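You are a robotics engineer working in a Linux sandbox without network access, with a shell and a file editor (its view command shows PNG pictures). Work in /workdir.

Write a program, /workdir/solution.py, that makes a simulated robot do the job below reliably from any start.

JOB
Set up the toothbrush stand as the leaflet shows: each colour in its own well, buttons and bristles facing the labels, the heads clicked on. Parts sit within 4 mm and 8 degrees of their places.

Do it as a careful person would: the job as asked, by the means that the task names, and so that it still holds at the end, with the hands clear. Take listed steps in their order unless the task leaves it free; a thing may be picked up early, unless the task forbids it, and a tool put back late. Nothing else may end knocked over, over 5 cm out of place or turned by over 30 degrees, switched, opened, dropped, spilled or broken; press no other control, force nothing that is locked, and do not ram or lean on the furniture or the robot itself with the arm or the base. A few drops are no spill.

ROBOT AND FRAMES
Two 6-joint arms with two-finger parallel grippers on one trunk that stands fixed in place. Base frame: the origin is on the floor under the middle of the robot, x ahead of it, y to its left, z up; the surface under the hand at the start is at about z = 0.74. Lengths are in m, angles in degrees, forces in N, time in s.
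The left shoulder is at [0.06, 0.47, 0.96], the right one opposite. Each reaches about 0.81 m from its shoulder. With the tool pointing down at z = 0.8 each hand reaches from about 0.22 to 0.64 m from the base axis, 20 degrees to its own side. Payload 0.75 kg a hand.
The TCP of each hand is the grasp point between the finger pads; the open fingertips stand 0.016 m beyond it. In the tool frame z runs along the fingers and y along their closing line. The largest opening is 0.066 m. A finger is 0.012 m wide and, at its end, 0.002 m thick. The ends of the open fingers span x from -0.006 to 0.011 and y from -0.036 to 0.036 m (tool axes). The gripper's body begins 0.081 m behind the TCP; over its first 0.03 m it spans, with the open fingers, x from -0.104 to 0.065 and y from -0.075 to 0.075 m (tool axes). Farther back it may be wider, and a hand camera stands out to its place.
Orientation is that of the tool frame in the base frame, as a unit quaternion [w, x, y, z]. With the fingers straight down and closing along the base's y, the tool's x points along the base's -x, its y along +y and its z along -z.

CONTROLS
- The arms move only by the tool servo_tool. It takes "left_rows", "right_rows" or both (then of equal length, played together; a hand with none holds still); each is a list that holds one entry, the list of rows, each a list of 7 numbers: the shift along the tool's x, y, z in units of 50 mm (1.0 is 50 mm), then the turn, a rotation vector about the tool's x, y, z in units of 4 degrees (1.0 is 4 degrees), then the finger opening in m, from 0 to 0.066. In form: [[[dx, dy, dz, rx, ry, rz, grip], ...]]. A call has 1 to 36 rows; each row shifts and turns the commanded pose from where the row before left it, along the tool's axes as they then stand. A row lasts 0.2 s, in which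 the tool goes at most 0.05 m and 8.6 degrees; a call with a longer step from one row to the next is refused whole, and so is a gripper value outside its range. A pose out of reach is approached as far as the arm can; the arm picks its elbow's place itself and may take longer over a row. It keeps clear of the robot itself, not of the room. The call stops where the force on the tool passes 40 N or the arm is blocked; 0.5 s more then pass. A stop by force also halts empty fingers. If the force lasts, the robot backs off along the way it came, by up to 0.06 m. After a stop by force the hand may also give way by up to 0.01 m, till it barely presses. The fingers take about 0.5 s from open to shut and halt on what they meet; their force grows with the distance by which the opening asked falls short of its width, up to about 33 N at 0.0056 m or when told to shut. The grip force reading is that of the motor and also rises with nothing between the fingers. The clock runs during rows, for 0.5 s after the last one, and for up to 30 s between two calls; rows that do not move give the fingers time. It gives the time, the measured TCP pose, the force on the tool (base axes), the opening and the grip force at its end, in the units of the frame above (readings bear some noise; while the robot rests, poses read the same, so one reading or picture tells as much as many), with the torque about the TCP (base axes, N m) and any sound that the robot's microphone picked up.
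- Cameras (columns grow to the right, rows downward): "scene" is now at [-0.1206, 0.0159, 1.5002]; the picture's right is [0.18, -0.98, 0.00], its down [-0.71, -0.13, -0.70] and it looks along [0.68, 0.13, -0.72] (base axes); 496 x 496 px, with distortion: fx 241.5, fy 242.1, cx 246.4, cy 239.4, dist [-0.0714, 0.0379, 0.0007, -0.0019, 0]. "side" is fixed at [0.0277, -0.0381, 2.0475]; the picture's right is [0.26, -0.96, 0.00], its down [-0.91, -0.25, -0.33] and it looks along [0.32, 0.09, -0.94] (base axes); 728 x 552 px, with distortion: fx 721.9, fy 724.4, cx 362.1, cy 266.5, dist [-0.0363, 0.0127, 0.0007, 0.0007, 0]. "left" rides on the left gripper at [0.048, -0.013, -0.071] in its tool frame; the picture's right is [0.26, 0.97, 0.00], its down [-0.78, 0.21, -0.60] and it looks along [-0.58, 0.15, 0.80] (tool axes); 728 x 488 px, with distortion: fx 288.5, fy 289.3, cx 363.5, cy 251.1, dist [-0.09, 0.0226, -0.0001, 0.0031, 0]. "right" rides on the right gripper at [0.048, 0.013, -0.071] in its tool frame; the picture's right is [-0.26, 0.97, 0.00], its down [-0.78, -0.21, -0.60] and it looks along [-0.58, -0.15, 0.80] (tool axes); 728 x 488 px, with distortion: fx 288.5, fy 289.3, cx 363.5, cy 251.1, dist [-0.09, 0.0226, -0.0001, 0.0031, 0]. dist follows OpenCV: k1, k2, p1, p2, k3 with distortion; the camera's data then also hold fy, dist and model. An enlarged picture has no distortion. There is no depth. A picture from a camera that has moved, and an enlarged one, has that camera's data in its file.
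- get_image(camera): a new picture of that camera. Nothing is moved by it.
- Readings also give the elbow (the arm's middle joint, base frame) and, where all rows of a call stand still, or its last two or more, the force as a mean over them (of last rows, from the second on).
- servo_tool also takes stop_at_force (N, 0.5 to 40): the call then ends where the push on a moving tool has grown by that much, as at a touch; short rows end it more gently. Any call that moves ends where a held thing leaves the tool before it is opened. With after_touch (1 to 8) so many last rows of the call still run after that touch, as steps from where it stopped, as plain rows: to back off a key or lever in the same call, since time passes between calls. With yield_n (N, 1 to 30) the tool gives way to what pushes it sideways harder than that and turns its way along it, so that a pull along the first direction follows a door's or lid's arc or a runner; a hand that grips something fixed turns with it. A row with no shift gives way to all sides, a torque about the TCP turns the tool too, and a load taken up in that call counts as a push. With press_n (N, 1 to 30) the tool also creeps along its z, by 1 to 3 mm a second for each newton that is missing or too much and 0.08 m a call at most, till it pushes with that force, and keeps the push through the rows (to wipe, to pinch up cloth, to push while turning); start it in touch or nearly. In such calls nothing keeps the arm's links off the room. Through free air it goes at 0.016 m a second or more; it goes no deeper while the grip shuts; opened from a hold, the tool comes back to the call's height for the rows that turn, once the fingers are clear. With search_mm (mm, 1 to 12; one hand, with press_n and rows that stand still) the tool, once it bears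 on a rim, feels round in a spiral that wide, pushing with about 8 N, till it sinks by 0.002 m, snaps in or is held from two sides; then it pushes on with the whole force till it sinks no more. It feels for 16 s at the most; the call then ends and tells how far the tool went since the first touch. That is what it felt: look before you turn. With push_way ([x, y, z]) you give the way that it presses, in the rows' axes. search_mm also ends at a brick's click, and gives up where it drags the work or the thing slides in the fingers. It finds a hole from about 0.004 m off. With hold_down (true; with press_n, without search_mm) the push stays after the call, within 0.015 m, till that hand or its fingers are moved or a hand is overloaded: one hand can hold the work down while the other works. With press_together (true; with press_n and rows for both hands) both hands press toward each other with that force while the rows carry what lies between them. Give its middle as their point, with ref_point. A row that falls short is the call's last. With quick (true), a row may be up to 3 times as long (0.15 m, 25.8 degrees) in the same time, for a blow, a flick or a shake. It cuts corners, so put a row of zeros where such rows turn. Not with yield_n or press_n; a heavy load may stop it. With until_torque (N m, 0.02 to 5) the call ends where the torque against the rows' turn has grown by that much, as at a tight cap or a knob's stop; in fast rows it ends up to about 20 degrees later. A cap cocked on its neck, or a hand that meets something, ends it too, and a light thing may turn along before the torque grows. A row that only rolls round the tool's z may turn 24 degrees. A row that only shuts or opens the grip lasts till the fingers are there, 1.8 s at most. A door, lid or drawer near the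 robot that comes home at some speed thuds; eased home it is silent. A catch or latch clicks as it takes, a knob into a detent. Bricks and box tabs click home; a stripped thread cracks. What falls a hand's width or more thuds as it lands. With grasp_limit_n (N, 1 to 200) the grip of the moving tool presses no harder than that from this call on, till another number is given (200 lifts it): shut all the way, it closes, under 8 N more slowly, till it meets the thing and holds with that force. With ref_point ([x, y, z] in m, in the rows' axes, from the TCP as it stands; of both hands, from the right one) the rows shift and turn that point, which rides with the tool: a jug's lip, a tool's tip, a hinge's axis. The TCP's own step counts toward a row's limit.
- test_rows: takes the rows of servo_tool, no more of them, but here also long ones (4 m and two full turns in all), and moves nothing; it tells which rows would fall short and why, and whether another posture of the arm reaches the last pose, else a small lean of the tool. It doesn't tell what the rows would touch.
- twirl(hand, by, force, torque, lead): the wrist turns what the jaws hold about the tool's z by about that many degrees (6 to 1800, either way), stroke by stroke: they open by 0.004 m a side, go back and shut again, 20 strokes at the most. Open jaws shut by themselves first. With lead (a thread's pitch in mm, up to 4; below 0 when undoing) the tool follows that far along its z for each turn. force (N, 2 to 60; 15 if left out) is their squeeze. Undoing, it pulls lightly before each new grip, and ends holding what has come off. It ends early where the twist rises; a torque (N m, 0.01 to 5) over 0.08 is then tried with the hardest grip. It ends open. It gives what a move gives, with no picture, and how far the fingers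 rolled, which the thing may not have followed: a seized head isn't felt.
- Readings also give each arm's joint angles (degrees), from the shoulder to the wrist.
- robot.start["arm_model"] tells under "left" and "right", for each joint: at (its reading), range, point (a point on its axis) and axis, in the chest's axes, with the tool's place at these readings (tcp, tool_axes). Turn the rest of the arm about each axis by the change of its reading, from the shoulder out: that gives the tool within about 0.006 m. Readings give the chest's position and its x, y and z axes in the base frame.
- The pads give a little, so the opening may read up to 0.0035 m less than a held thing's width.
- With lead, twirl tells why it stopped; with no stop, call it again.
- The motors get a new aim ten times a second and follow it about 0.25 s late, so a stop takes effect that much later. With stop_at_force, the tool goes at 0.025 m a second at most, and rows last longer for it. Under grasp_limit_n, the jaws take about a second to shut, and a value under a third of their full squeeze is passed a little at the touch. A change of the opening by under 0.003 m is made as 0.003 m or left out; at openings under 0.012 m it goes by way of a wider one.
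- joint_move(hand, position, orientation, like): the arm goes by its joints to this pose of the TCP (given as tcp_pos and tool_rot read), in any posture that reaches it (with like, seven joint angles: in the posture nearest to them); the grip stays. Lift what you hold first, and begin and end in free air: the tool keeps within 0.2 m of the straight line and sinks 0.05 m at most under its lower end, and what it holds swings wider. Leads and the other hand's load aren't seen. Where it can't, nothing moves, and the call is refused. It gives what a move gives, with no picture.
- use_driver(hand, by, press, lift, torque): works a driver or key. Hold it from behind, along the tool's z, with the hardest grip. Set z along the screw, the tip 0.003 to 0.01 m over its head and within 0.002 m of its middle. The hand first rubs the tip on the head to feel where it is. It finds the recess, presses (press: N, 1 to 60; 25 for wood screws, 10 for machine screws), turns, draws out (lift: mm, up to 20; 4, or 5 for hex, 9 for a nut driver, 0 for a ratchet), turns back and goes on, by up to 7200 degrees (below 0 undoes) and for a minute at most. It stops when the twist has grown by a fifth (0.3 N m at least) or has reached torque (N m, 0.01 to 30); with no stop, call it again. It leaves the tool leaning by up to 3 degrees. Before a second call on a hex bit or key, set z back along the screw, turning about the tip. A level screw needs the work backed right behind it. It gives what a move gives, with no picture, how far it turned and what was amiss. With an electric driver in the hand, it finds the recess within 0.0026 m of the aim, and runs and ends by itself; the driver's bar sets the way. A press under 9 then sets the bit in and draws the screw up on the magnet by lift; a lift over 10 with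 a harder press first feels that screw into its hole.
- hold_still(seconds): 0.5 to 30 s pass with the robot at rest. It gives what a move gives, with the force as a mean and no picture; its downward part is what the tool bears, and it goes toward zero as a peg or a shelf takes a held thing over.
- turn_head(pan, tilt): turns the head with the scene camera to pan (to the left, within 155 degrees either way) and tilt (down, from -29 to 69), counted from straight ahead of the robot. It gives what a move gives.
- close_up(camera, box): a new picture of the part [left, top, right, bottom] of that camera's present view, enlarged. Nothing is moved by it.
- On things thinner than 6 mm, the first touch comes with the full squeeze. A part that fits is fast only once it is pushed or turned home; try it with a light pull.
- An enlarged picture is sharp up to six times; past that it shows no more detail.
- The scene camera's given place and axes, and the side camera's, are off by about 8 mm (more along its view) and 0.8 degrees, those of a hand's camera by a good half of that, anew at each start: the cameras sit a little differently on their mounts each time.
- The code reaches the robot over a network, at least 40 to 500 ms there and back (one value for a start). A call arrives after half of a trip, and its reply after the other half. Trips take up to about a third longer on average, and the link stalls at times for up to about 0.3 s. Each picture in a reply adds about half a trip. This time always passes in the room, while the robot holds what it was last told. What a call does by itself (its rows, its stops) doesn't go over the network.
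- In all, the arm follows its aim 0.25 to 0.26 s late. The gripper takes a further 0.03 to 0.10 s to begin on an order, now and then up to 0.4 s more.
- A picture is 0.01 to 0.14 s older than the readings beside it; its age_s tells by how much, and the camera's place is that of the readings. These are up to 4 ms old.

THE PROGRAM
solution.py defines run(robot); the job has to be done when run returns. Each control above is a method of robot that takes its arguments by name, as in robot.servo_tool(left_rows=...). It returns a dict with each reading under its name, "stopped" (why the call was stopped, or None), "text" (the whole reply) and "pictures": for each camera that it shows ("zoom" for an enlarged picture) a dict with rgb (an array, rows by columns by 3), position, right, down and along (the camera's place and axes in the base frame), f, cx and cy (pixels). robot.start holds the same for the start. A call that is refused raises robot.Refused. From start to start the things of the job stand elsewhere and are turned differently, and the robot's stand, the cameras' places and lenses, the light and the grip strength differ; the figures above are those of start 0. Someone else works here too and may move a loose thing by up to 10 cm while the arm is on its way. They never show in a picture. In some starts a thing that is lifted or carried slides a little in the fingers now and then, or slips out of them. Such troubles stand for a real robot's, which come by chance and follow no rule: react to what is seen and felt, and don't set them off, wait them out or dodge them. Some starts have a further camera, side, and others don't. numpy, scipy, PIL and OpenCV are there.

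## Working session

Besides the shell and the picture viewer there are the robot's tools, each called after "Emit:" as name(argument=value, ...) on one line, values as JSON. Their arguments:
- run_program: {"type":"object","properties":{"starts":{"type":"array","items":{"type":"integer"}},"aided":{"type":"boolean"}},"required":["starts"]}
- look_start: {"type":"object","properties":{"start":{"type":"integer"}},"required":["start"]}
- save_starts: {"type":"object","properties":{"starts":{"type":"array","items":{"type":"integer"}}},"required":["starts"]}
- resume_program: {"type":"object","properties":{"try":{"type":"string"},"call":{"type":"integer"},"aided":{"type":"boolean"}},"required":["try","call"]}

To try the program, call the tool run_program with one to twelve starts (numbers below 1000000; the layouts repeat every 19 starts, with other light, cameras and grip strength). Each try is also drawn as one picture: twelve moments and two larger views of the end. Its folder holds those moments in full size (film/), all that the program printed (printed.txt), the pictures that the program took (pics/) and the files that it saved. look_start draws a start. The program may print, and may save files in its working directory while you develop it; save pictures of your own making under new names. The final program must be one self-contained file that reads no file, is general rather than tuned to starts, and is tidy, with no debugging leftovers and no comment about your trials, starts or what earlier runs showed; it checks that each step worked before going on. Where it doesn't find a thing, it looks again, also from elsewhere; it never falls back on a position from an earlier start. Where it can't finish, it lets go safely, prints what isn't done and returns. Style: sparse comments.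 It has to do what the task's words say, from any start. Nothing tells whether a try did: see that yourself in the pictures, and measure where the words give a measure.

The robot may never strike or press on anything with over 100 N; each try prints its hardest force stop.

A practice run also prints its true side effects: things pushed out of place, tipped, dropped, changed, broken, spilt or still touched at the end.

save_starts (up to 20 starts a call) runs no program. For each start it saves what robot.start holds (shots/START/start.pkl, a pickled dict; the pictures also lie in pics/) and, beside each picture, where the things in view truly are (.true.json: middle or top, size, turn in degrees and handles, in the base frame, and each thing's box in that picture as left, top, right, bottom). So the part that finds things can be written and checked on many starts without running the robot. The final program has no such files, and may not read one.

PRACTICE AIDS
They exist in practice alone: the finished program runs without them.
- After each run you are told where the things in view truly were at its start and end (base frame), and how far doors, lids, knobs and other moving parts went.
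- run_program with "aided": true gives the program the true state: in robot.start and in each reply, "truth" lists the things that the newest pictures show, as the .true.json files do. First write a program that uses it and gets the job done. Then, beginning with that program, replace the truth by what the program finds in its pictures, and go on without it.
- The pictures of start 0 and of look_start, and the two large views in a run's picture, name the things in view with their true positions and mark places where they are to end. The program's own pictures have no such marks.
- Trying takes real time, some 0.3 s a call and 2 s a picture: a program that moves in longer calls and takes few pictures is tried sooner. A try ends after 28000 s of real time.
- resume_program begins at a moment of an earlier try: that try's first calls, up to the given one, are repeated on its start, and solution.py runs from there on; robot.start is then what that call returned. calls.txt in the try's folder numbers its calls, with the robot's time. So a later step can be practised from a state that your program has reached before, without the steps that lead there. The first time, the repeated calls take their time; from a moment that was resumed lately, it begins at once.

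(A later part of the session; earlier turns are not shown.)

```bash
cd /workdir && cat src/f_cell.py src/g_plan.py
```

```text
# ---------------------------------------------------------------- the cell: looking and travelling

WALL, CEILING, CRUISE = 0.80, 1.45, 0.95
TRUNK = prism(200, 700, 1, 700, 835, shift(x=-19))


def reachable(q):
    return ((q > JOINT_LOW) & (q < JOINT_HIGH)).all(-1)


def strain(q):
    """Cost of a posture: a straight elbow or wrist moves less exactly, and a joint near its end has no play."""
    _, _, elbow, roll, wrist, twist = np.moveaxis(q, -1, 0)
    excess = [(48 - elbow) / 11, (26 - wrist) / 9, (wrist - 105) / 12, (abs(twist) - 150) / 15, abs(roll) / 90]
    return (np.maximum(excess, 0) ** 2).sum(0)


def headroom(balls):
    x, _, z, radius = np.moveaxis(balls, -1, 0)
    return (np.minimum(np.minimum(z - TABLE, CEILING - z), WALL - x) - radius).min(-1)


class Cell:
    def __init__(self, robot):
        self.robot, self.belief = robot, Belief()
        self.clicked = False
        self.arms = [Arm(self, "left"), Arm(self, "right")]
        data = robot.start["pictures"]["scene"]
        self.camera = Camera(self.belief, "scene", data, None, told_pose(data), spread(np.array([7, 7, 12]), 0.7))
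        self.table = Node(self.belief)
        self.stand, self.leaflet, self.block, self.timer = (Thing(self.table, kind)
                                                            for kind in ("stand", "leaflet", "block", "timer"))
        self.handles, self.rings = ([Thing(self.table, kind, c) for c in COLOURS] for kind in ("handle", "ring"))
        self.heads, self.hoods = ([Thing(self.table, kind) for _ in COLOURS] for kind in ("head", "hood"))
        self.parts = [*self.handles, self.timer, *self.heads, *self.rings, *self.hoods]
        self.things = [self.leaflet, self.stand, self.block, *self.parts]
        self.shunned = []

    def call(self, control, **arguments):
        reply = getattr(self.robot, control)(**arguments)
        for arm in self.arms:
            arm.read(reply)
        self.clicked |= "snap" in reply["text"] or "click" in reply["text"]
        return reply

    def other(self, arm):
        return self.arms[arm is self.arms[0]]

    def stack(self, thing):
        """The thing with what it stands in, or with the handle that it is on and all on that."""
        if thing in self.handles:
            return [other for other in self.things if thing in (other, other.parent)]
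        return self.stack(thing.parent) if thing.parent in self.handles else [thing, thing.parent]

    def solids(self, but=()):
        return [TRUNK] + [s for thing in self.things if thing.known and thing not in but for s in thing.solids()]

    def photo(self, camera, points):
        data = self.robot.close_up(camera=camera.name, box=camera.box(points))["pictures"]["zoom"]
        for arm in self.arms:
            if camera is arm.camera:
                arm.read_picture(data)
        return Picture(camera, data)

    def screens(self, camera, but=()):
        """The solids and balls that can hide something from this camera."""
        balls = np.vstack([arm.balls(lens=camera is not arm.camera) for arm in self.arms])
        return self.solids([*self.hoods, self.leaflet, *but]), balls

    def viewer(self, picture, thing):
        """Gives, for a pose of the thing before the camera, the part of its outline that can be seen."""
        pose, screens = thing.pose, self.screens(picture.camera, [thing] * (thing.kind == "ring"))

        def outline(T):
            eye = inv(T)[:3, 3]
            rows = thing.outline(eye)
            points = apply(T, rows[:, :3])
            rows = rows[(points[:, 2] > 0.03) & picture.holds(picture.pixels(points))]
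            return rows[in_sight(apply(pose, eye), apply(pose, rows[:, :3]), *screens)]

        return outline

    def fit(self, picture, thing, slack=0):
        T, H = self.belief.relate(picture.camera, thing)
        return Fit(picture, self.viewer(picture, thing), T, H @ self.belief.P @ H.T + slack), H

    def measure(self, picture, thing):
        """True where the picture shows the thing (which is then noted), False where not, None where it cannot."""
        fit, H = self.fit(picture, thing)
        if len(fit.rows) < 14:
            return None
        if fit.quality < 0.93 or fit.surprise > 20:
            loose = max((self.fit(picture, thing, thing.slack * share)[0] for share in (0.1, 1)), key=Fit.merit)
            if loose.merit() > max(fit.merit() + 0.08, 0.7) and loose.count > max(20, fit.count + 4):
                thing.loosen(loose.cov - fit.cov)
                fit = loose
        if fit.quality < 0.6 or fit.surprise > 40:
            return None if fit.quality > 0.45 or len(fit.rows) < 25 else False
        fit.tell(self.belief, H)
        return True

    def look(self, camera, things, points=None):
        """Measures the things in a new picture, and tells how it went for each."""
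        picture = self.photo(camera, things[-1].corners() if points is None else points)
        return [self.measure(picture, thing) for thing in things]

    def calibrate_fingers(self, arm):
        rows = finger_outline(arm.width / MM)
        rows[:, :3] *= MM
        picture = self.photo(arm.camera, apply(arm.tool.pose, rows[:, :3]))
        T, H = self.belief.relate(arm.camera, arm.tool)
        fit = Fit(picture, lambda _: rows, T, H @ self.belief.P @ H.T)
        if fit.quality > 0.7:
            fit.tell(self.belief, H)
        return fit.quality > 0.7

    def room(self, arm, q, solids, opening=None):
        """The gap round the arm and its load at joints q."""
        balls = arm.balls(q, opening, arm.part)
        centres, radii = balls[..., :3], balls[..., 3]
        other = self.other(arm)
        other = other.balls(np.array([other.q, *other.claims]), part=other.part).reshape(-1, 4)
        other, some = other[other[:, 3] > 6 * MM][::2], np.s_[..., ::3, None]
        apart = norm(centres[..., ::3, None, :] - other[:, :3]) - radii[some] - other[:, 3] - 0.035
        return np.minimum(np.minimum(clearance(balls, solids), apart.min((-1, -2))), headroom(balls))

    def route(self, arm, goal):
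        """Joint waypoints to the goal that keep clear of everything and keep the load upright."""
        solids, ends = self.solids([arm.part]), np.array([arm.q, goal])
        tools = arm.tool_at(ends)
        gaps = np.maximum(self.room(arm, ends, solids), -4 * MM) - 1.5 * MM
        tipping = 180 if arm.part is None else (25 if arm.part in self.handles else 45) + lean(tools @ arm.part.T).max()

        def free(q):
            tool = arm.tool_at(q)
            needed = (gaps + 0.2 * norm(tool[:, None, :3, 3] - tools[:, :3, 3])).min(1)
            upright = arm.part is None or lean(tool @ arm.part.T) < tipping
            return (self.room(arm, q, solids) > np.minimum(needed, 0.02)) & upright

        def passable(a, b):
            between = np.linspace(a, b, int(abs(b - a) @ [1.4, 1.4, 1, 0.3, 0.5, 0.3] / 1.2) + 2)
            return free(between[len(between) // 7::4]).all() and free(between).all()

        lows = arm.balls(ends, part=arm.part)
        rise = np.clip(CRUISE - (lows[..., 2] - lows[..., 3]).min(1), 0, None)
        arch = arm.solve(shift(z=rise) @ tools)
        arch[:, 2] = np.maximum(arch[:, 2], 32)
        ways = [[goal]]
        if norm(tools[0, :2, 3] - tools[1, :2, 3]) > 0.06 or abs(goal - arm.q).max() > 40:
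            swung = blend(*arch, np.linspace(0, 1, 2 + int(abs(arch[1] - arch[0]).max() / 20)))
            ways = [[*way, goal] for way in (swung, arch) if reachable(way).all()] + ways
        for way in ways:
            if all(passable(a, b) for a, b in zip([arm.q, *way], way)):
                return way
        for count in (120, 300, 300):
            size = RANDOM.uniform(0.1, 1, (count, 1)) * count / 120
            vias = arm.tool_at(blend(*ends, np.clip(RANDOM.uniform(-0.3, 1.3, count), 0, 1)))
            vias[:, :3, 3] += size * RANDOM.normal([0, 0, 0.1], 0.05, (count, 3)) - vias[:, :3, 2] * size * 0.05
            vias = arm.solve(vias) + size * RANDOM.normal(0, 4, (count, 6))
            vias[:, 2] = np.maximum(vias[:, 2], 30)
            vias = vias[reachable(vias)]
            nodes = np.vstack([ends, vias[free(vias)]])
            cost = norm((nodes[:, None] - nodes) * [1, 1, 1, 0.4, 0.5, 0.3]) + 3
            passed = set()
            for _ in range(3 * count):
                before = dijkstra(cost, indices=1, return_predecessors=True)[1]
                chain = [0]
                while before[chain[-1]] >= 0:
                    chain.append(before[chain[-1]])
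                if chain[-1] != 1:
                    break
                for a, b in zip(chain, chain[1:]):
                    if (a, b) not in passed and not passable(nodes[a], nodes[b]):
                        cost[a, b] = cost[b, a] = np.inf
                        break
                    passed.add((a, b))
                else:
                    return nodes[chain[1:]]
        raise Setback(f"no way for the {arm.side} arm")

    def travel(self, arm, q):
        if abs(q - arm.q).max() > 1.5:
            if not arm.follow(self.route(arm, q)):
                raise Setback(f"the {arm.side} arm was stopped on its way")
            arm.arrive(q)

    def free_arms(self):
        return [arm for arm in self.arms if arm.part is None]

    def withdraw(self):
        """Takes the empty hands home."""
        arms = sorted(self.free_arms(), key=lambda arm: -arm.pose[2, 3])
        for arm in arms * 2:
            try:
                self.travel(arm, arm.home)
            except Setback:
                arm.line(shift(z=0.03) @ arm.tool.pose @ shift(z=-0.01))
        for arm in arms:
            self.travel(arm, arm.home)

    def vantages(self, arm, points, dislike=None, but=(), near=0.2, floor=TABLE):
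        """Postures from which the arm's camera sees these points, as (cost, joints), the best first."""
        middle = (points.min(0) + points.max(0)) / 2
        nearest = max(near, 2.4 * norm(points - middle).max())
        swing, tilt, away = (v.ravel() for v in np.meshgrid(np.arange(-165, 166, 15), np.arange(0, 61, 12),
                                                            nearest + np.array([0, 0.05, 0.11, 0.2, 0.3])))
        tools = slant(heading(middle - arm.mount[:3, 3]) + swing, tilt)
        aside = np.radians(22)
        tools[:, :3, 3] = middle - apply(tools @ arm.camera.T, np.array([0, -np.sin(aside), np.cos(aside)])
                                         * away[:, None, None])[:, 0]
        q = arm.solve(tools)
        eyes = (tools @ arm.camera.T)[:, :3, 3]
        cost = away / 0.12 + 0.3 * strain(q) + abs(q - arm.q).max(1) / 150 + (swing / 110) ** 4
        if dislike is not None:
            cost += dislike(unit(eyes - middle))
        good = np.flatnonzero(reachable(q))
        good = good[(self.room(arm, q[good], self.solids([arm.part])) > 0.025) & (tools[good, 2, 3] > floor + 0.04)]
        good = good[np.argsort(cost[good])][:80]
        solids, balls = self.solids([self.leaflet, *but]), self.other(arm).balls()
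        for i in good:
            cost[i] += 8 * (1 - in_sight(eyes[i], points, solids, balls).mean())
        return [(cost[i], q[i]) for i in good[np.argsort(cost[good])]]

    def peer(self, arms, points, dislike=None, **options):
        """Takes one of these arms to where its camera sees the points, and gives that camera."""
        choice = [(cost, arm, q) for arm in arms for cost, q in self.vantages(arm, points, dislike, **options)[:3]]
        for _, arm, q in sorted(choice, key=lambda option: option[0]):
            try:
                self.travel(arm, q)
                return arm.camera
            except Setback:
                continue
        return self.camera


# ---------------------------------------------------------------- planning grips

TILTS, AZIMUTHS = np.arange(0, 76, 5), np.arange(0, 360, 5)
# For each kind: height of the grip (mm), reach of the fingertips past the axis (mm), squeeze (N), best tilt.
GRIPS = {"timer": (74, 8, 14, 25), "handle": (138, 9, 200, 20), "ring": (0, 4.3, 12, 15),
         "head": (14, 7, 200, 45), "hood": (70, 8, 10, 35)}
FACING = ("handle", "head")
PLAY, HOVER, RELAY_COST = 14 * MM, 15 * MM, 5.0

Move = namedtuple("Move", "cost part arm grip seat T")


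class Grips:
    """All the ways to hold a part, by tilt and azimuth: the tool's pose in the part's frame."""

    def __init__(self, part):
        height, reach, self.squeeze, best = GRIPS[part.kind]
        tilt, radius = TILTS[:, None] + 0.0 * AZIMUTHS, RADIUS[part.kind]
        sin, cos = np.sin(np.radians(tilt)), np.maximum(np.cos(np.radians(tilt)), 0.01)
        height = np.maximum(height, 2 + 4.6 * sin + reach * cos)
        self.pad = np.array([3.5, 0, 15.35 - reach]) * MM
        self.poses = shift(z=height * MM) @ slant(AZIMUTHS, tilt) @ shift(*-self.pad)
        clear = np.minimum((radius + 12) / np.maximum(sin, 0.01), (HEIGHT[part.kind] - height + 12) / cos)
        self.backs = self.poses @ shift(z=-(clear + reach) * MM)
        self.width = 2 * radius * MM
        self.cost = ((tilt - best) / 32) ** 2
        if part.kind == "head":  # its stem has eight flats, and rolls if it is held by a corner
            self.cost[:, AZIMUTHS % 45 > 0] = np.inf


class Station:
    """A place where a part is taken up or put down, and what each grip costs there."""

    def __init__(self, cell, part, pose, lift, solids):
        self.cell, self.part, self.solids = cell, part, solids
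        self.grips, self.joints, self.costs = Grips(part), {}, {}
        tools = pose @ self.grips.poses
        for arm in cell.arms:
            q = arm.solve(np.array([tools, pose @ self.grips.backs, shift(z=lift) @ tools]))
            cost = strain(q[0]) + 0.5 * strain(q[1:]).max(0)
            for failed in (tool for user, tool in cell.shunned if user is arm):
                cost += 7 * np.exp(-(((tools - failed) / [0.5, 0.5, 0.5, 0.03]) ** 2).sum((-1, -2)))
            smooth = (abs(q - q[0]) < 50).all((0, -1)) & (abs(tools[..., 2, 1]) < 0.1)
            self.joints[arm], self.costs[arm] = q, np.where(reachable(q).all(0) & smooth, cost, np.inf)

    def check_room(self, margin=3 * MM):
        for arm, cost in self.costs.items():
            good = np.isfinite(cost)
            if good.any():
                at, back, up = self.joints[arm][:, good]
                balls = arm.balls(np.array([at, (at + back) / 2, back, (at + up) / 2, up]), self.grips.width + PLAY)
                body = balls[..., 2 * len(FINGER):, :]
                gap = np.minimum(clearance(balls, self.solids), headroom(body)).min(0)
                cost[good] += np.where(gap > margin, (np.maximum(16 * MM - gap, 0) / (6 * MM)) ** 2, np.inf)
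        return self

    def cheapest(self):
        return min((cost + self.grips.cost).min(initial=99) for cost in self.costs.values())


def source_of(cell, part, solids=None):
    """The station where a part is now; in a hand, it has just the one grip."""
    solids = cell.solids(cell.stack(part)) if solids is None else solids
    station = Station(cell, part, part.pose, part.lift, solids)
    for arm in cell.arms:
        if arm.part is part:
            for cost in station.costs.values():
                cost[:] = np.inf
            station.costs[arm][arm.hold] = 0
            return station
    return station.check_room()


class Seat:
    """Where one of these parts goes on its host, and how far above that it first meets the host."""

    def __init__(self, parts, host, position, entry):
        self.parts, self.host, self.T, self.entry = parts, host, shift(*np.array(position) * MM), entry * MM
        self.part = None

    @property
    def pose(self):
        return self.host.pose @ self.T

    def solids(self):
        return self.parts[0].solids(self.pose)

    def holds(self, part):
        offset = place(inv(self.pose) @ part.pose)
        return norm(offset[:2]) < 3 * MM and offset[2] < self.entry - 5 * MM

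    def station(self, cell, part, more=()):
        beneath = cell.stack(self.host) if self.host in cell.handles else []
        return Station(cell, part, self.pose, self.entry + HOVER, cell.solids([part, *beneath]) + list(more))


def turns(fixed, free, arm):
    """For each yaw of the free station, the cost of the best grip that serves both, with that grip's index."""
    steps = np.arange(len(AZIMUTHS))
    turned = np.moveaxis(free.costs[arm][:, (steps[:, None] + steps) % len(steps)], 1, 0)
    total = (fixed.grips.cost + fixed.costs[arm] + turned).reshape(len(steps), -1)
    return total.min(1), total.argmin(1)


def spots(cell, part, more):
    """Free places on the table to put a part down on, with a cost for being near other things."""
    points = np.array([(x, y, TABLE) for x in np.arange(0.23, 0.6, 0.04) for y in np.arange(-0.3, 0.5, 0.04)])
    gaps = distance(points + 5 * MM * Z, cell.solids([part]) + list(more), 0.09)
    return [(Seat([part], cell.table, point / MM, 0), ((0.09 - gap) / 0.04) ** 2)
            for point, gap in zip(points, gaps) if gap > 0.035]


def plan_move(cell, part, seat, aside=False, more=()):
    """The next move of a part: into its seat, or to a spot on the table from which it gets there better."""
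    source, target = source_of(cell, part), seat.station(cell, part).check_room()
    facing = part.kind in FACING

    def best(goal, station, extra):
        moves = []
        for arm in cell.arms:
            cost, grip = turns(source, station, arm)
            k = (cost + extra).argmin()
            moves.append(Move((cost + extra)[k], part, arm, divmod(grip[k], len(AZIMUTHS)), goal,
                              goal.T @ turn(2, AZIMUTHS[k])))
        return min(moves, key=lambda move: move.cost)

    def relay(spot, extra, station):
        onward = np.min([turns(target, station, arm)[0] for arm in cell.arms], 0).clip(max=60)
        return best(spot, station, (onward if facing else onward.min()) + extra + RELAY_COST)

    move = best(seat, target, np.where(aside | (facing & (AZIMUTHS > 0)), np.inf, 0))
    if move.cost > source.cheapest() + target.cheapest() + RELAY_COST:
        places = [(spot, extra, spot.station(cell, part, more)) for spot, extra in spots(cell, part, more)]
        hopes = np.array([relay(*option).cost for option in places])
        for i in np.argsort(hopes)[:40]:
            if hopes[i] < move.cost:
                places[i][2].check_room()
                move = min(move, relay(*places[i]), key=lambda option: option.cost)
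    return move


def next_seat(cell, seats):
    """The seat to fill first, so that it does not bar the way to the others."""
    costs = {}

    def cost(seat, filled):
        if (seat, filled) not in costs:
            more = [solid for other in filled for solid in other.solids()]
            costs[seat, filled] = seat.station(cell, seat.parts[0], more).check_room().cheapest()
        return costs[seat, filled]

    return min(itertools.permutations(seats),
               key=lambda order: sum(cost(seat, frozenset(order[:i])) for i, seat in enumerate(order)))[0]
```

```bash
cd /workdir && cat src/h_search.py
```

```text
# ---------------------------------------------------------------- finding things

WORKTOP = (0.19, 0.85), (-0.5, 0.76)
STRIPS = (-0.5, -0.06), (-0.06, 0.34), (0.34, 0.76)
IN_SEAT = spread(np.array([1.5, 1.5, 7]), np.array([2, 2, 10]))
PEG_LIFT = 25 * MM
# For each kind: the step of the search (mm), the yaws to try, its paint, and points (mm) that show that paint.
SEARCH = {
    "leaflet": (12, range(-125, -54, 4), "light", [(x, -96 + 0.53 * z, z) for x in (-200, 200) for z in (9, 130, 250)]),
    "stand": (5, range(0, 360, 6), "light", [(x, y, 26) for x in (-104, -52, 0, 52, 104) for y in (-8, 28)]),
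    "block": (4, range(0, 180, 6), "wood", [(x, y, 10) for x in (-62, -22, 22, 62) for y in (-14, 14)]),
    "handle": (2.5, [0], None, [(0, 0, z) for z in (45, 55, 65, 75, 85)]),
    "timer": (2.5, [0], "orange", [(0, 0, z) for z in (6, 12, 76, 82)]),
    "ring": (2, [0], None, [(x, y, 8) for x in (-6.5, 6.5) for y in (-6.5, 6.5)]),
    "head": (2, range(0, 360, 45), "light", [(0, 0, z) for z in (6, 14, 22, 30)]),
    "hood": (2.5, [0], "clear", [(0, 0, z) for z in (15, 30, 45, 60, 75)]),
}


def table_grid(step):
    x, y = np.meshgrid(*(np.arange(*span, step) for span in WORKTOP))
    return np.c_[x.ravel(), y.ravel(), np.full(x.size, TABLE)]


GRID = table_grid(0.02)


def around(points, pad, height):
    """Corners of the space over the table round these points."""
    low, high = np.min(points, 0)[:2] - pad, np.max(points, 0)[:2] + pad
    return np.array(list(itertools.product(*zip(low, high), (TABLE, TABLE + height))))


def on_table(pose, mm, degrees):
    """Covariance of a thing that can slide, turn and roll on the table."""
    up = np.outer(pose[2, :3], pose[2, :3])
    cov = spread(0.1, 0.05) if pose[2, 2] > 0.9 else spread(0.5, 1)
    cov[:3, :3] += (mm * MM) ** 2 * (np.eye(3) - up)
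    cov[3:, 3:] += np.radians(degrees) ** 2 * (up + np.outer(Z, Z)) / 2
    return cov


def bearings(thing):
    """The ways a thing may stand on the table, and those it may lie in once it has strayed."""
    ways = list(turn(2, np.array(SEARCH[thing.kind][1], float)))
    if thing.strayed and thing.kind in RADIUS:
        for roll in (0, 90, 180, 270) if thing.kind == "head" else (0,):
            lying = shift(z=RADIUS[thing.kind] * MM) @ turn(1, 90) @ turn(2, roll) @ shift(z=-thing.height / 2)
            ways += list(turn(2, np.arange(0, 360, min(0.8 / thing.height, 20))) @ lying)
    return ways


def unlike(directions):
    """Dislike of views from these directions."""
    return lambda ways: 4 * np.max([np.zeros(len(ways)), *(ways @ way for way in directions)], 0) ** 6


def way_to(camera, thing):
    return unit(place(camera.pose) - apply(thing.pose, Z * thing.height / 2))


class Search(Cell):
    def __init__(self, robot):
        super().__init__(robot)
        self.doubt, self.refuted, self.labels = {}, [], np.zeros((3, 3))
        for thing in self.things:
            self.wonder(thing)

    def wonder(self, thing):
        """Starts a search: for each place on the table, how likely the thing is there."""
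        reach = np.min([norm((GRID - place(arm.mount))[:, :2]) for arm in self.arms], 0)
        self.doubt[thing] = np.where((reach < 0.75) & (GRID[:, 0] < 0.72), 0.1, 0.02)
        if thing.strayed:
            self.doubt[thing] += 3 * np.exp(-(norm((GRID - place(thing.pose))[:, :2]) / 0.13) ** 2)

    def lose(self, thing):
        self.refuted.append((thing.kind, place(thing.pose)))
        thing.put(self.table, thing.pose, 0)
        thing.found, thing.faced, thing.strayed = False, thing.kind != "handle", True
        self.wonder(thing)
        for head in self.heads:
            if thing is self.block and head.parent is thing:
                self.lose(head)

    def unexplained(self, picture, but=()):
        """The pixels that show neither an arm nor a known thing."""
        mask, view = np.zeros(picture.size[::-1], np.uint8), inv(picture.camera.pose)
        mask[3:-3, 3:-3] = 1
        out = spokes(np.radians(np.arange(15, 360, 30)))
        for T, size in self.solids(but)[1:]:
            section = np.sign(out) * size[:3] + out * (size[3] + 2 * MM)
            points = apply(view @ T, np.vstack([section + way * Z * (size[2] + 2 * MM) for way in (-1, 1)]))
            if points[:, 2].min() > 0.02:
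                cv2.fillConvexPoly(mask, cv2.convexHull(picture.pixels(points).astype(np.int32)), 0)
        balls = self.screens(picture.camera)[1]
        for centre, radius in zip(apply(view, balls[:, :3]), balls[:, 3]):
            if centre[2] > max(0.3 * norm(centre), radius):
                size = int(picture.f * radius / centre[2]) + 4
                cv2.circle(mask, picture.pixels(centre).astype(int).tolist(), size, 0, -1)
        return mask > 0

    def vacant(self, grid):
        """Which places on the table are neither taken nor behind the leaflet."""
        x, y, _ = apply(inv(self.leaflet.pose), grid).T
        behind = self.leaflet.known & (abs(x) < 0.21) & (y > -0.1)
        return ~behind & (distance(grid + 4 * MM * Z, self.solids(), 0.02) > 4 * MM)

    def scan(self, picture, thing):
        """Poses on the table at which the picture looks like the thing, as (score, pose)."""
        step, _, paint, marks = SEARCH[thing.kind]
        view, grid = inv(picture.camera.pose), table_grid(step * MM)
        grid = grid[picture.holds(picture.pixels(apply(view, grid)))]
        grid = grid[self.vacant(grid)]
        for kind, position in self.refuted:
            if kind == thing.kind and picture.camera is self.camera:
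                grid = grid[norm(grid - position) > 15 * MM]
        if not len(grid):
            return []
        free = self.unexplained(picture, [self.leaflet] * (thing.kind in ("handle", "timer")))
        table = np.median(picture.at(picture.image, apply(view, grid[::7])), 0)
        painted = (picture.image - table) @ PAINT[paint or thing.colour] / table.mean()
        painted = free & (painted > (0.028 if paint == "clear" else 0.15))
        found, seen = [], apply(view, grid)
        for bearing in bearings(thing):
            offsets = apply(bearing, np.array(marks) * MM) @ view[:3, :3].T
            likely = grid[picture.at(painted, seen[:, None] + offsets).mean(1) > 0.45]
            patches = np.round(likely[:, :2] / 0.07) @ [1, 100]
            for patch in np.unique(patches):
                places = likely[patches == patch]
                centre = places.mean(0)
                T = view @ shift(*centre) @ bearing
                rows = thing.outline(place(inv(T)))
                rows = rows[RANDOM.permutation(len(rows))[:70]]
                points = apply(T, rows[:, :3]) + ((places - centre) @ view[:3, :3].T)[:, None]
                blur = 0.6 * step * MM * picture.f / norm(place(T))
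                shown = picture.evidence(picture.pixels(points), picture.normals(T, rows)[1], rows, blur)
                counted = picture.at(free, points)
                scores = (shown * counted).sum(1) / np.maximum(counted.sum(1), 0.65 * len(rows))
                found.append((scores.max(), shift(*places[scores.argmax()]) @ bearing))
        return found

    def find(self, thing, pictures):
        """Notes the thing where one of these pictures shows it on the table."""
        guesses = [(score, pose, picture) for picture in pictures
                   for score, pose in self.scan(picture, thing) if score > 0.42]
        before, best, step = thing.pose, (0, None, None), SEARCH[thing.kind][0]
        for score, pose, picture in sorted(guesses, key=lambda guess: -guess[0])[:6]:
            thing.put(self.table, pose, 0)
            cov = on_table(pose, 0.7 * step, 5) + spread(0.5, 0.7)
            ray = unit(apply(inv(pose), place(picture.camera.pose)))
            cov[:3, :3] += np.outer(ray, ray) * (12 * MM) ** 2
            thing.found = True
            fit = Fit(picture, self.viewer(picture, thing), inv(picture.camera.pose) @ pose, cov)
            thing.found = False
            if fit.quality > 0.65 and fit.count > 16:
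                best = max(best, (fit.quality + 0.5 * score, pose, fit), key=lambda option: option[0])
        _, pose, fit = best
        if fit is None:
            thing.put(self.table, before, 0)
        else:
            thing.rest(self.table, pose, on_table(pose, 40, 15), on_table(pose, 6, 12))
            fit.tell(self.belief, self.belief.relate(fit.picture.camera, thing)[1])

    def find_heads(self, camera):
        """Notes the heads that stand on the block's pegs."""
        picture = self.photo(camera, around(self.block.corners(), 0.01, 0.085))
        for peg in shift(np.array(PEGS) * MM, 0, BLOCK_TOP * MM):
            missing = [head for head in self.heads if not head.found]
            if not missing or any(head.parent is self.block and norm(place(head.T - peg)) < 0.02 for head in self.heads):
                continue
            head, before = missing[0], missing[0].pose
            head.rest(self.block, peg, 0, IN_SEAT, PEG_LIFT)
            angle = self.front(picture, head)[0]
            square = abs(wrap(2 * angle)) < 40
            angle = 180 * round(angle / 180) if square else angle
            head.put(self.block, peg @ turn(2, angle), spread(np.array([0.5, 0.5, 0.2]), [0.3, 0.3, 1 if square else 6]))
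            if not self.measure(picture, head):
                head.put(self.table, before, 0)
                head.found = False

    def front(self, picture, part):
        """The turn that brings a handle's button or a head's bristles to where the picture shows them,
        by how much that beats the other turns, and by how much it beats none."""
        start, faced, scores, angles = part.T, part.faced, [], np.arange(0, 360, 6)
        part.faced = True
        for angle in angles:
            part.T = start @ turn(2, angle)
            T = inv(picture.camera.pose) @ part.pose
            rows = self.viewer(picture, part)(T)
            uv, normal, _ = picture.normals(T, rows)
            scores.append((picture.evidence(uv, normal, rows, 0.8 * MM * picture.f / norm(place(T))) - 0.3).sum())
        part.T, part.faced = start, faced
        return wrap(angles[np.argmax(scores)]), max(scores) - np.median(scores), max(scores) - scores[0]

    def turn_about(self, part, angle):
        A, slot, P = adjoint(turn(2, -angle)), part.slot, self.belief.P
        part.T = part.T @ turn(2, angle)
        P[slot] = A @ P[slot]
        P[:, slot] = P[:, slot] @ A.T
        part.slack = A @ part.slack @ A.T
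        part.loosen(spread(0, 5 * Z))

    def view_button(self, handle, side, tried=()):
        """Brings a hand's camera before this side of a handle."""
        points = apply(handle.pose, np.array([(x, 0, z) for x in (-10, 10) for z in (85, 110, 140)]) * MM)
        return self.peer(self.free_arms(), points, lambda ways: unlike(tried)(ways) + 7 * (1 - ways @ side), but=[handle])

    def face(self, handle):
        """Finds a handle's button, looking from one side after the other."""
        side, tried = -X if lean(handle.pose) < 45 else Z, []
        for attempt in range(6):
            camera = self.view_button(handle, side, tried)
            picture = self.photo(camera, handle.corners())
            if not self.measure(picture, handle):
                raise Lost(handle)
            angle, gain, _ = self.front(picture, handle)
            if gain > 6:
                self.turn_about(handle, angle)
                handle.faced = bool(gain > 10 or attempt > 0)
                if handle.faced and self.measure(picture, handle):
                    return
                handle.faced, side = False, -handle.pose[:3, 1]
            else:
                tried.append(way_to(camera, handle))
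                side = -0.3 * np.mean(tried, 0) * [1, 1, 0]
        raise Setback(f"the {handle.name} does not show its button")

    def comb(self, pictures):
        """Searches these pictures for whatever is missing."""
        for thing in self.things:
            if thing is self.heads[0] and self.block.found and not all(head.found for head in self.heads):
                self.find_heads(pictures[0].camera)
            if not thing.found and (thing.kind != "head" or thing.strayed):
                self.find(thing, pictures)
        for picture in pictures:
            points = apply(inv(picture.camera.pose), GRID + 5 * MM * Z)
            seen = picture.holds(picture.pixels(points)) & picture.at(self.unexplained(picture), points)
            for doubt in self.doubt.values():
                doubt[seen] *= 0.3 if picture.camera is self.camera else 0.1

    def seek(self, things, looks=8):
        """Looks for the missing ones of these things: from the head, then with the hands where they may be hidden."""
        if all(thing.found for thing in things):
            return
        self.comb([self.photo(self.camera, around([(0.19, y0), (0.76, y1)], 0, 0.19)) for y0, y1 in STRIPS])
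        near, tried = norm(GRID[:, None, :2] - GRID[:, :2]) < 0.09, []
        for _ in range(looks):
            missing = [thing for thing in things if not thing.found]
            if not missing:
                break
            doubt = self.doubt[missing[0]] * self.vacant(GRID)
            patch = near[(near @ doubt ** 2).argmax()]
            places = GRID[patch & (doubt >= 0.5 * doubt[patch].max())] + 5 * MM * Z
            camera = self.peer(self.free_arms(), places, unlike(tried[-1:]), near=0.28, floor=CRUISE)
            tried.append(unit(place(camera.pose) - places.mean(0)))
            self.comb([self.photo(camera, around(places, 0.05, missing[0].height))])
            self.doubt[missing[0]][patch] *= 0.5
        self.withdraw()

    def absent(self, picture, thing):
        fits = (self.fit(picture, thing, thing.slack * share)[0] for share in (0.03, 0.3))
        return all(len(fit.rows) >= 20 and fit.quality < 0.5 for fit in fits)

    def loose_things(self):
        return [thing for thing in self.things[1:] if thing.found and thing.parent is self.table]

    def patrol(self):
        """Checks from the head that what stands on the table is still there."""
        things = self.loose_things()
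        picture = self.photo(self.camera, np.vstack([thing.corners() for thing in things]))
        for thing in things:
            if self.absent(picture, thing) and self.absent(self.photo(self.camera, thing.corners()), thing):
                self.lose(thing)

    def read_labels(self, picture):
        marks = [[(x + dx, y, LABEL_Z) for dx in range(-18, 19, 3) for y in (-32, -27, -22)] for x in WELLS[:3]]
        points = apply(inv(picture.camera.pose) @ self.stand.pose, np.array(marks) * MM)
        self.labels += picture.at(picture.image, points).mean(1) @ np.array([PAINT[c] for c in COLOURS]).T

    def calibrate(self, arm):
        """Learns how an arm and its camera truly stand, from its fingers and from views of the stand."""
        for opening in (0.04, 0.03, 0.05):
            arm.grip(opening)
            if self.calibrate_fingers(arm):
                break
        tried, good = [], 0
        while good < 3 and len(tried) < 6:
            camera = self.peer([arm], self.stand.corners(), unlike(tried), near=0.42 - 0.05 * good,
                               floor=CRUISE + (0.02 if good else 0.05))
            tried.append(way_to(camera, self.stand))
            picture = self.photo(camera, around(self.stand.corners(), 0.005 if good else 0.04, 0.03))
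            if self.measure(picture, self.stand):
                good += 1
                self.read_labels(picture)
                picture = self.photo(camera, around(self.stand.corners(), 0.2, 0.1))
                for thing in self.loose_things()[1:]:
                    self.measure(picture, thing)
                self.comb([picture])
        self.withdraw()
        if not good:
            raise Lost(self.stand)
        arm.calibrated = True
```

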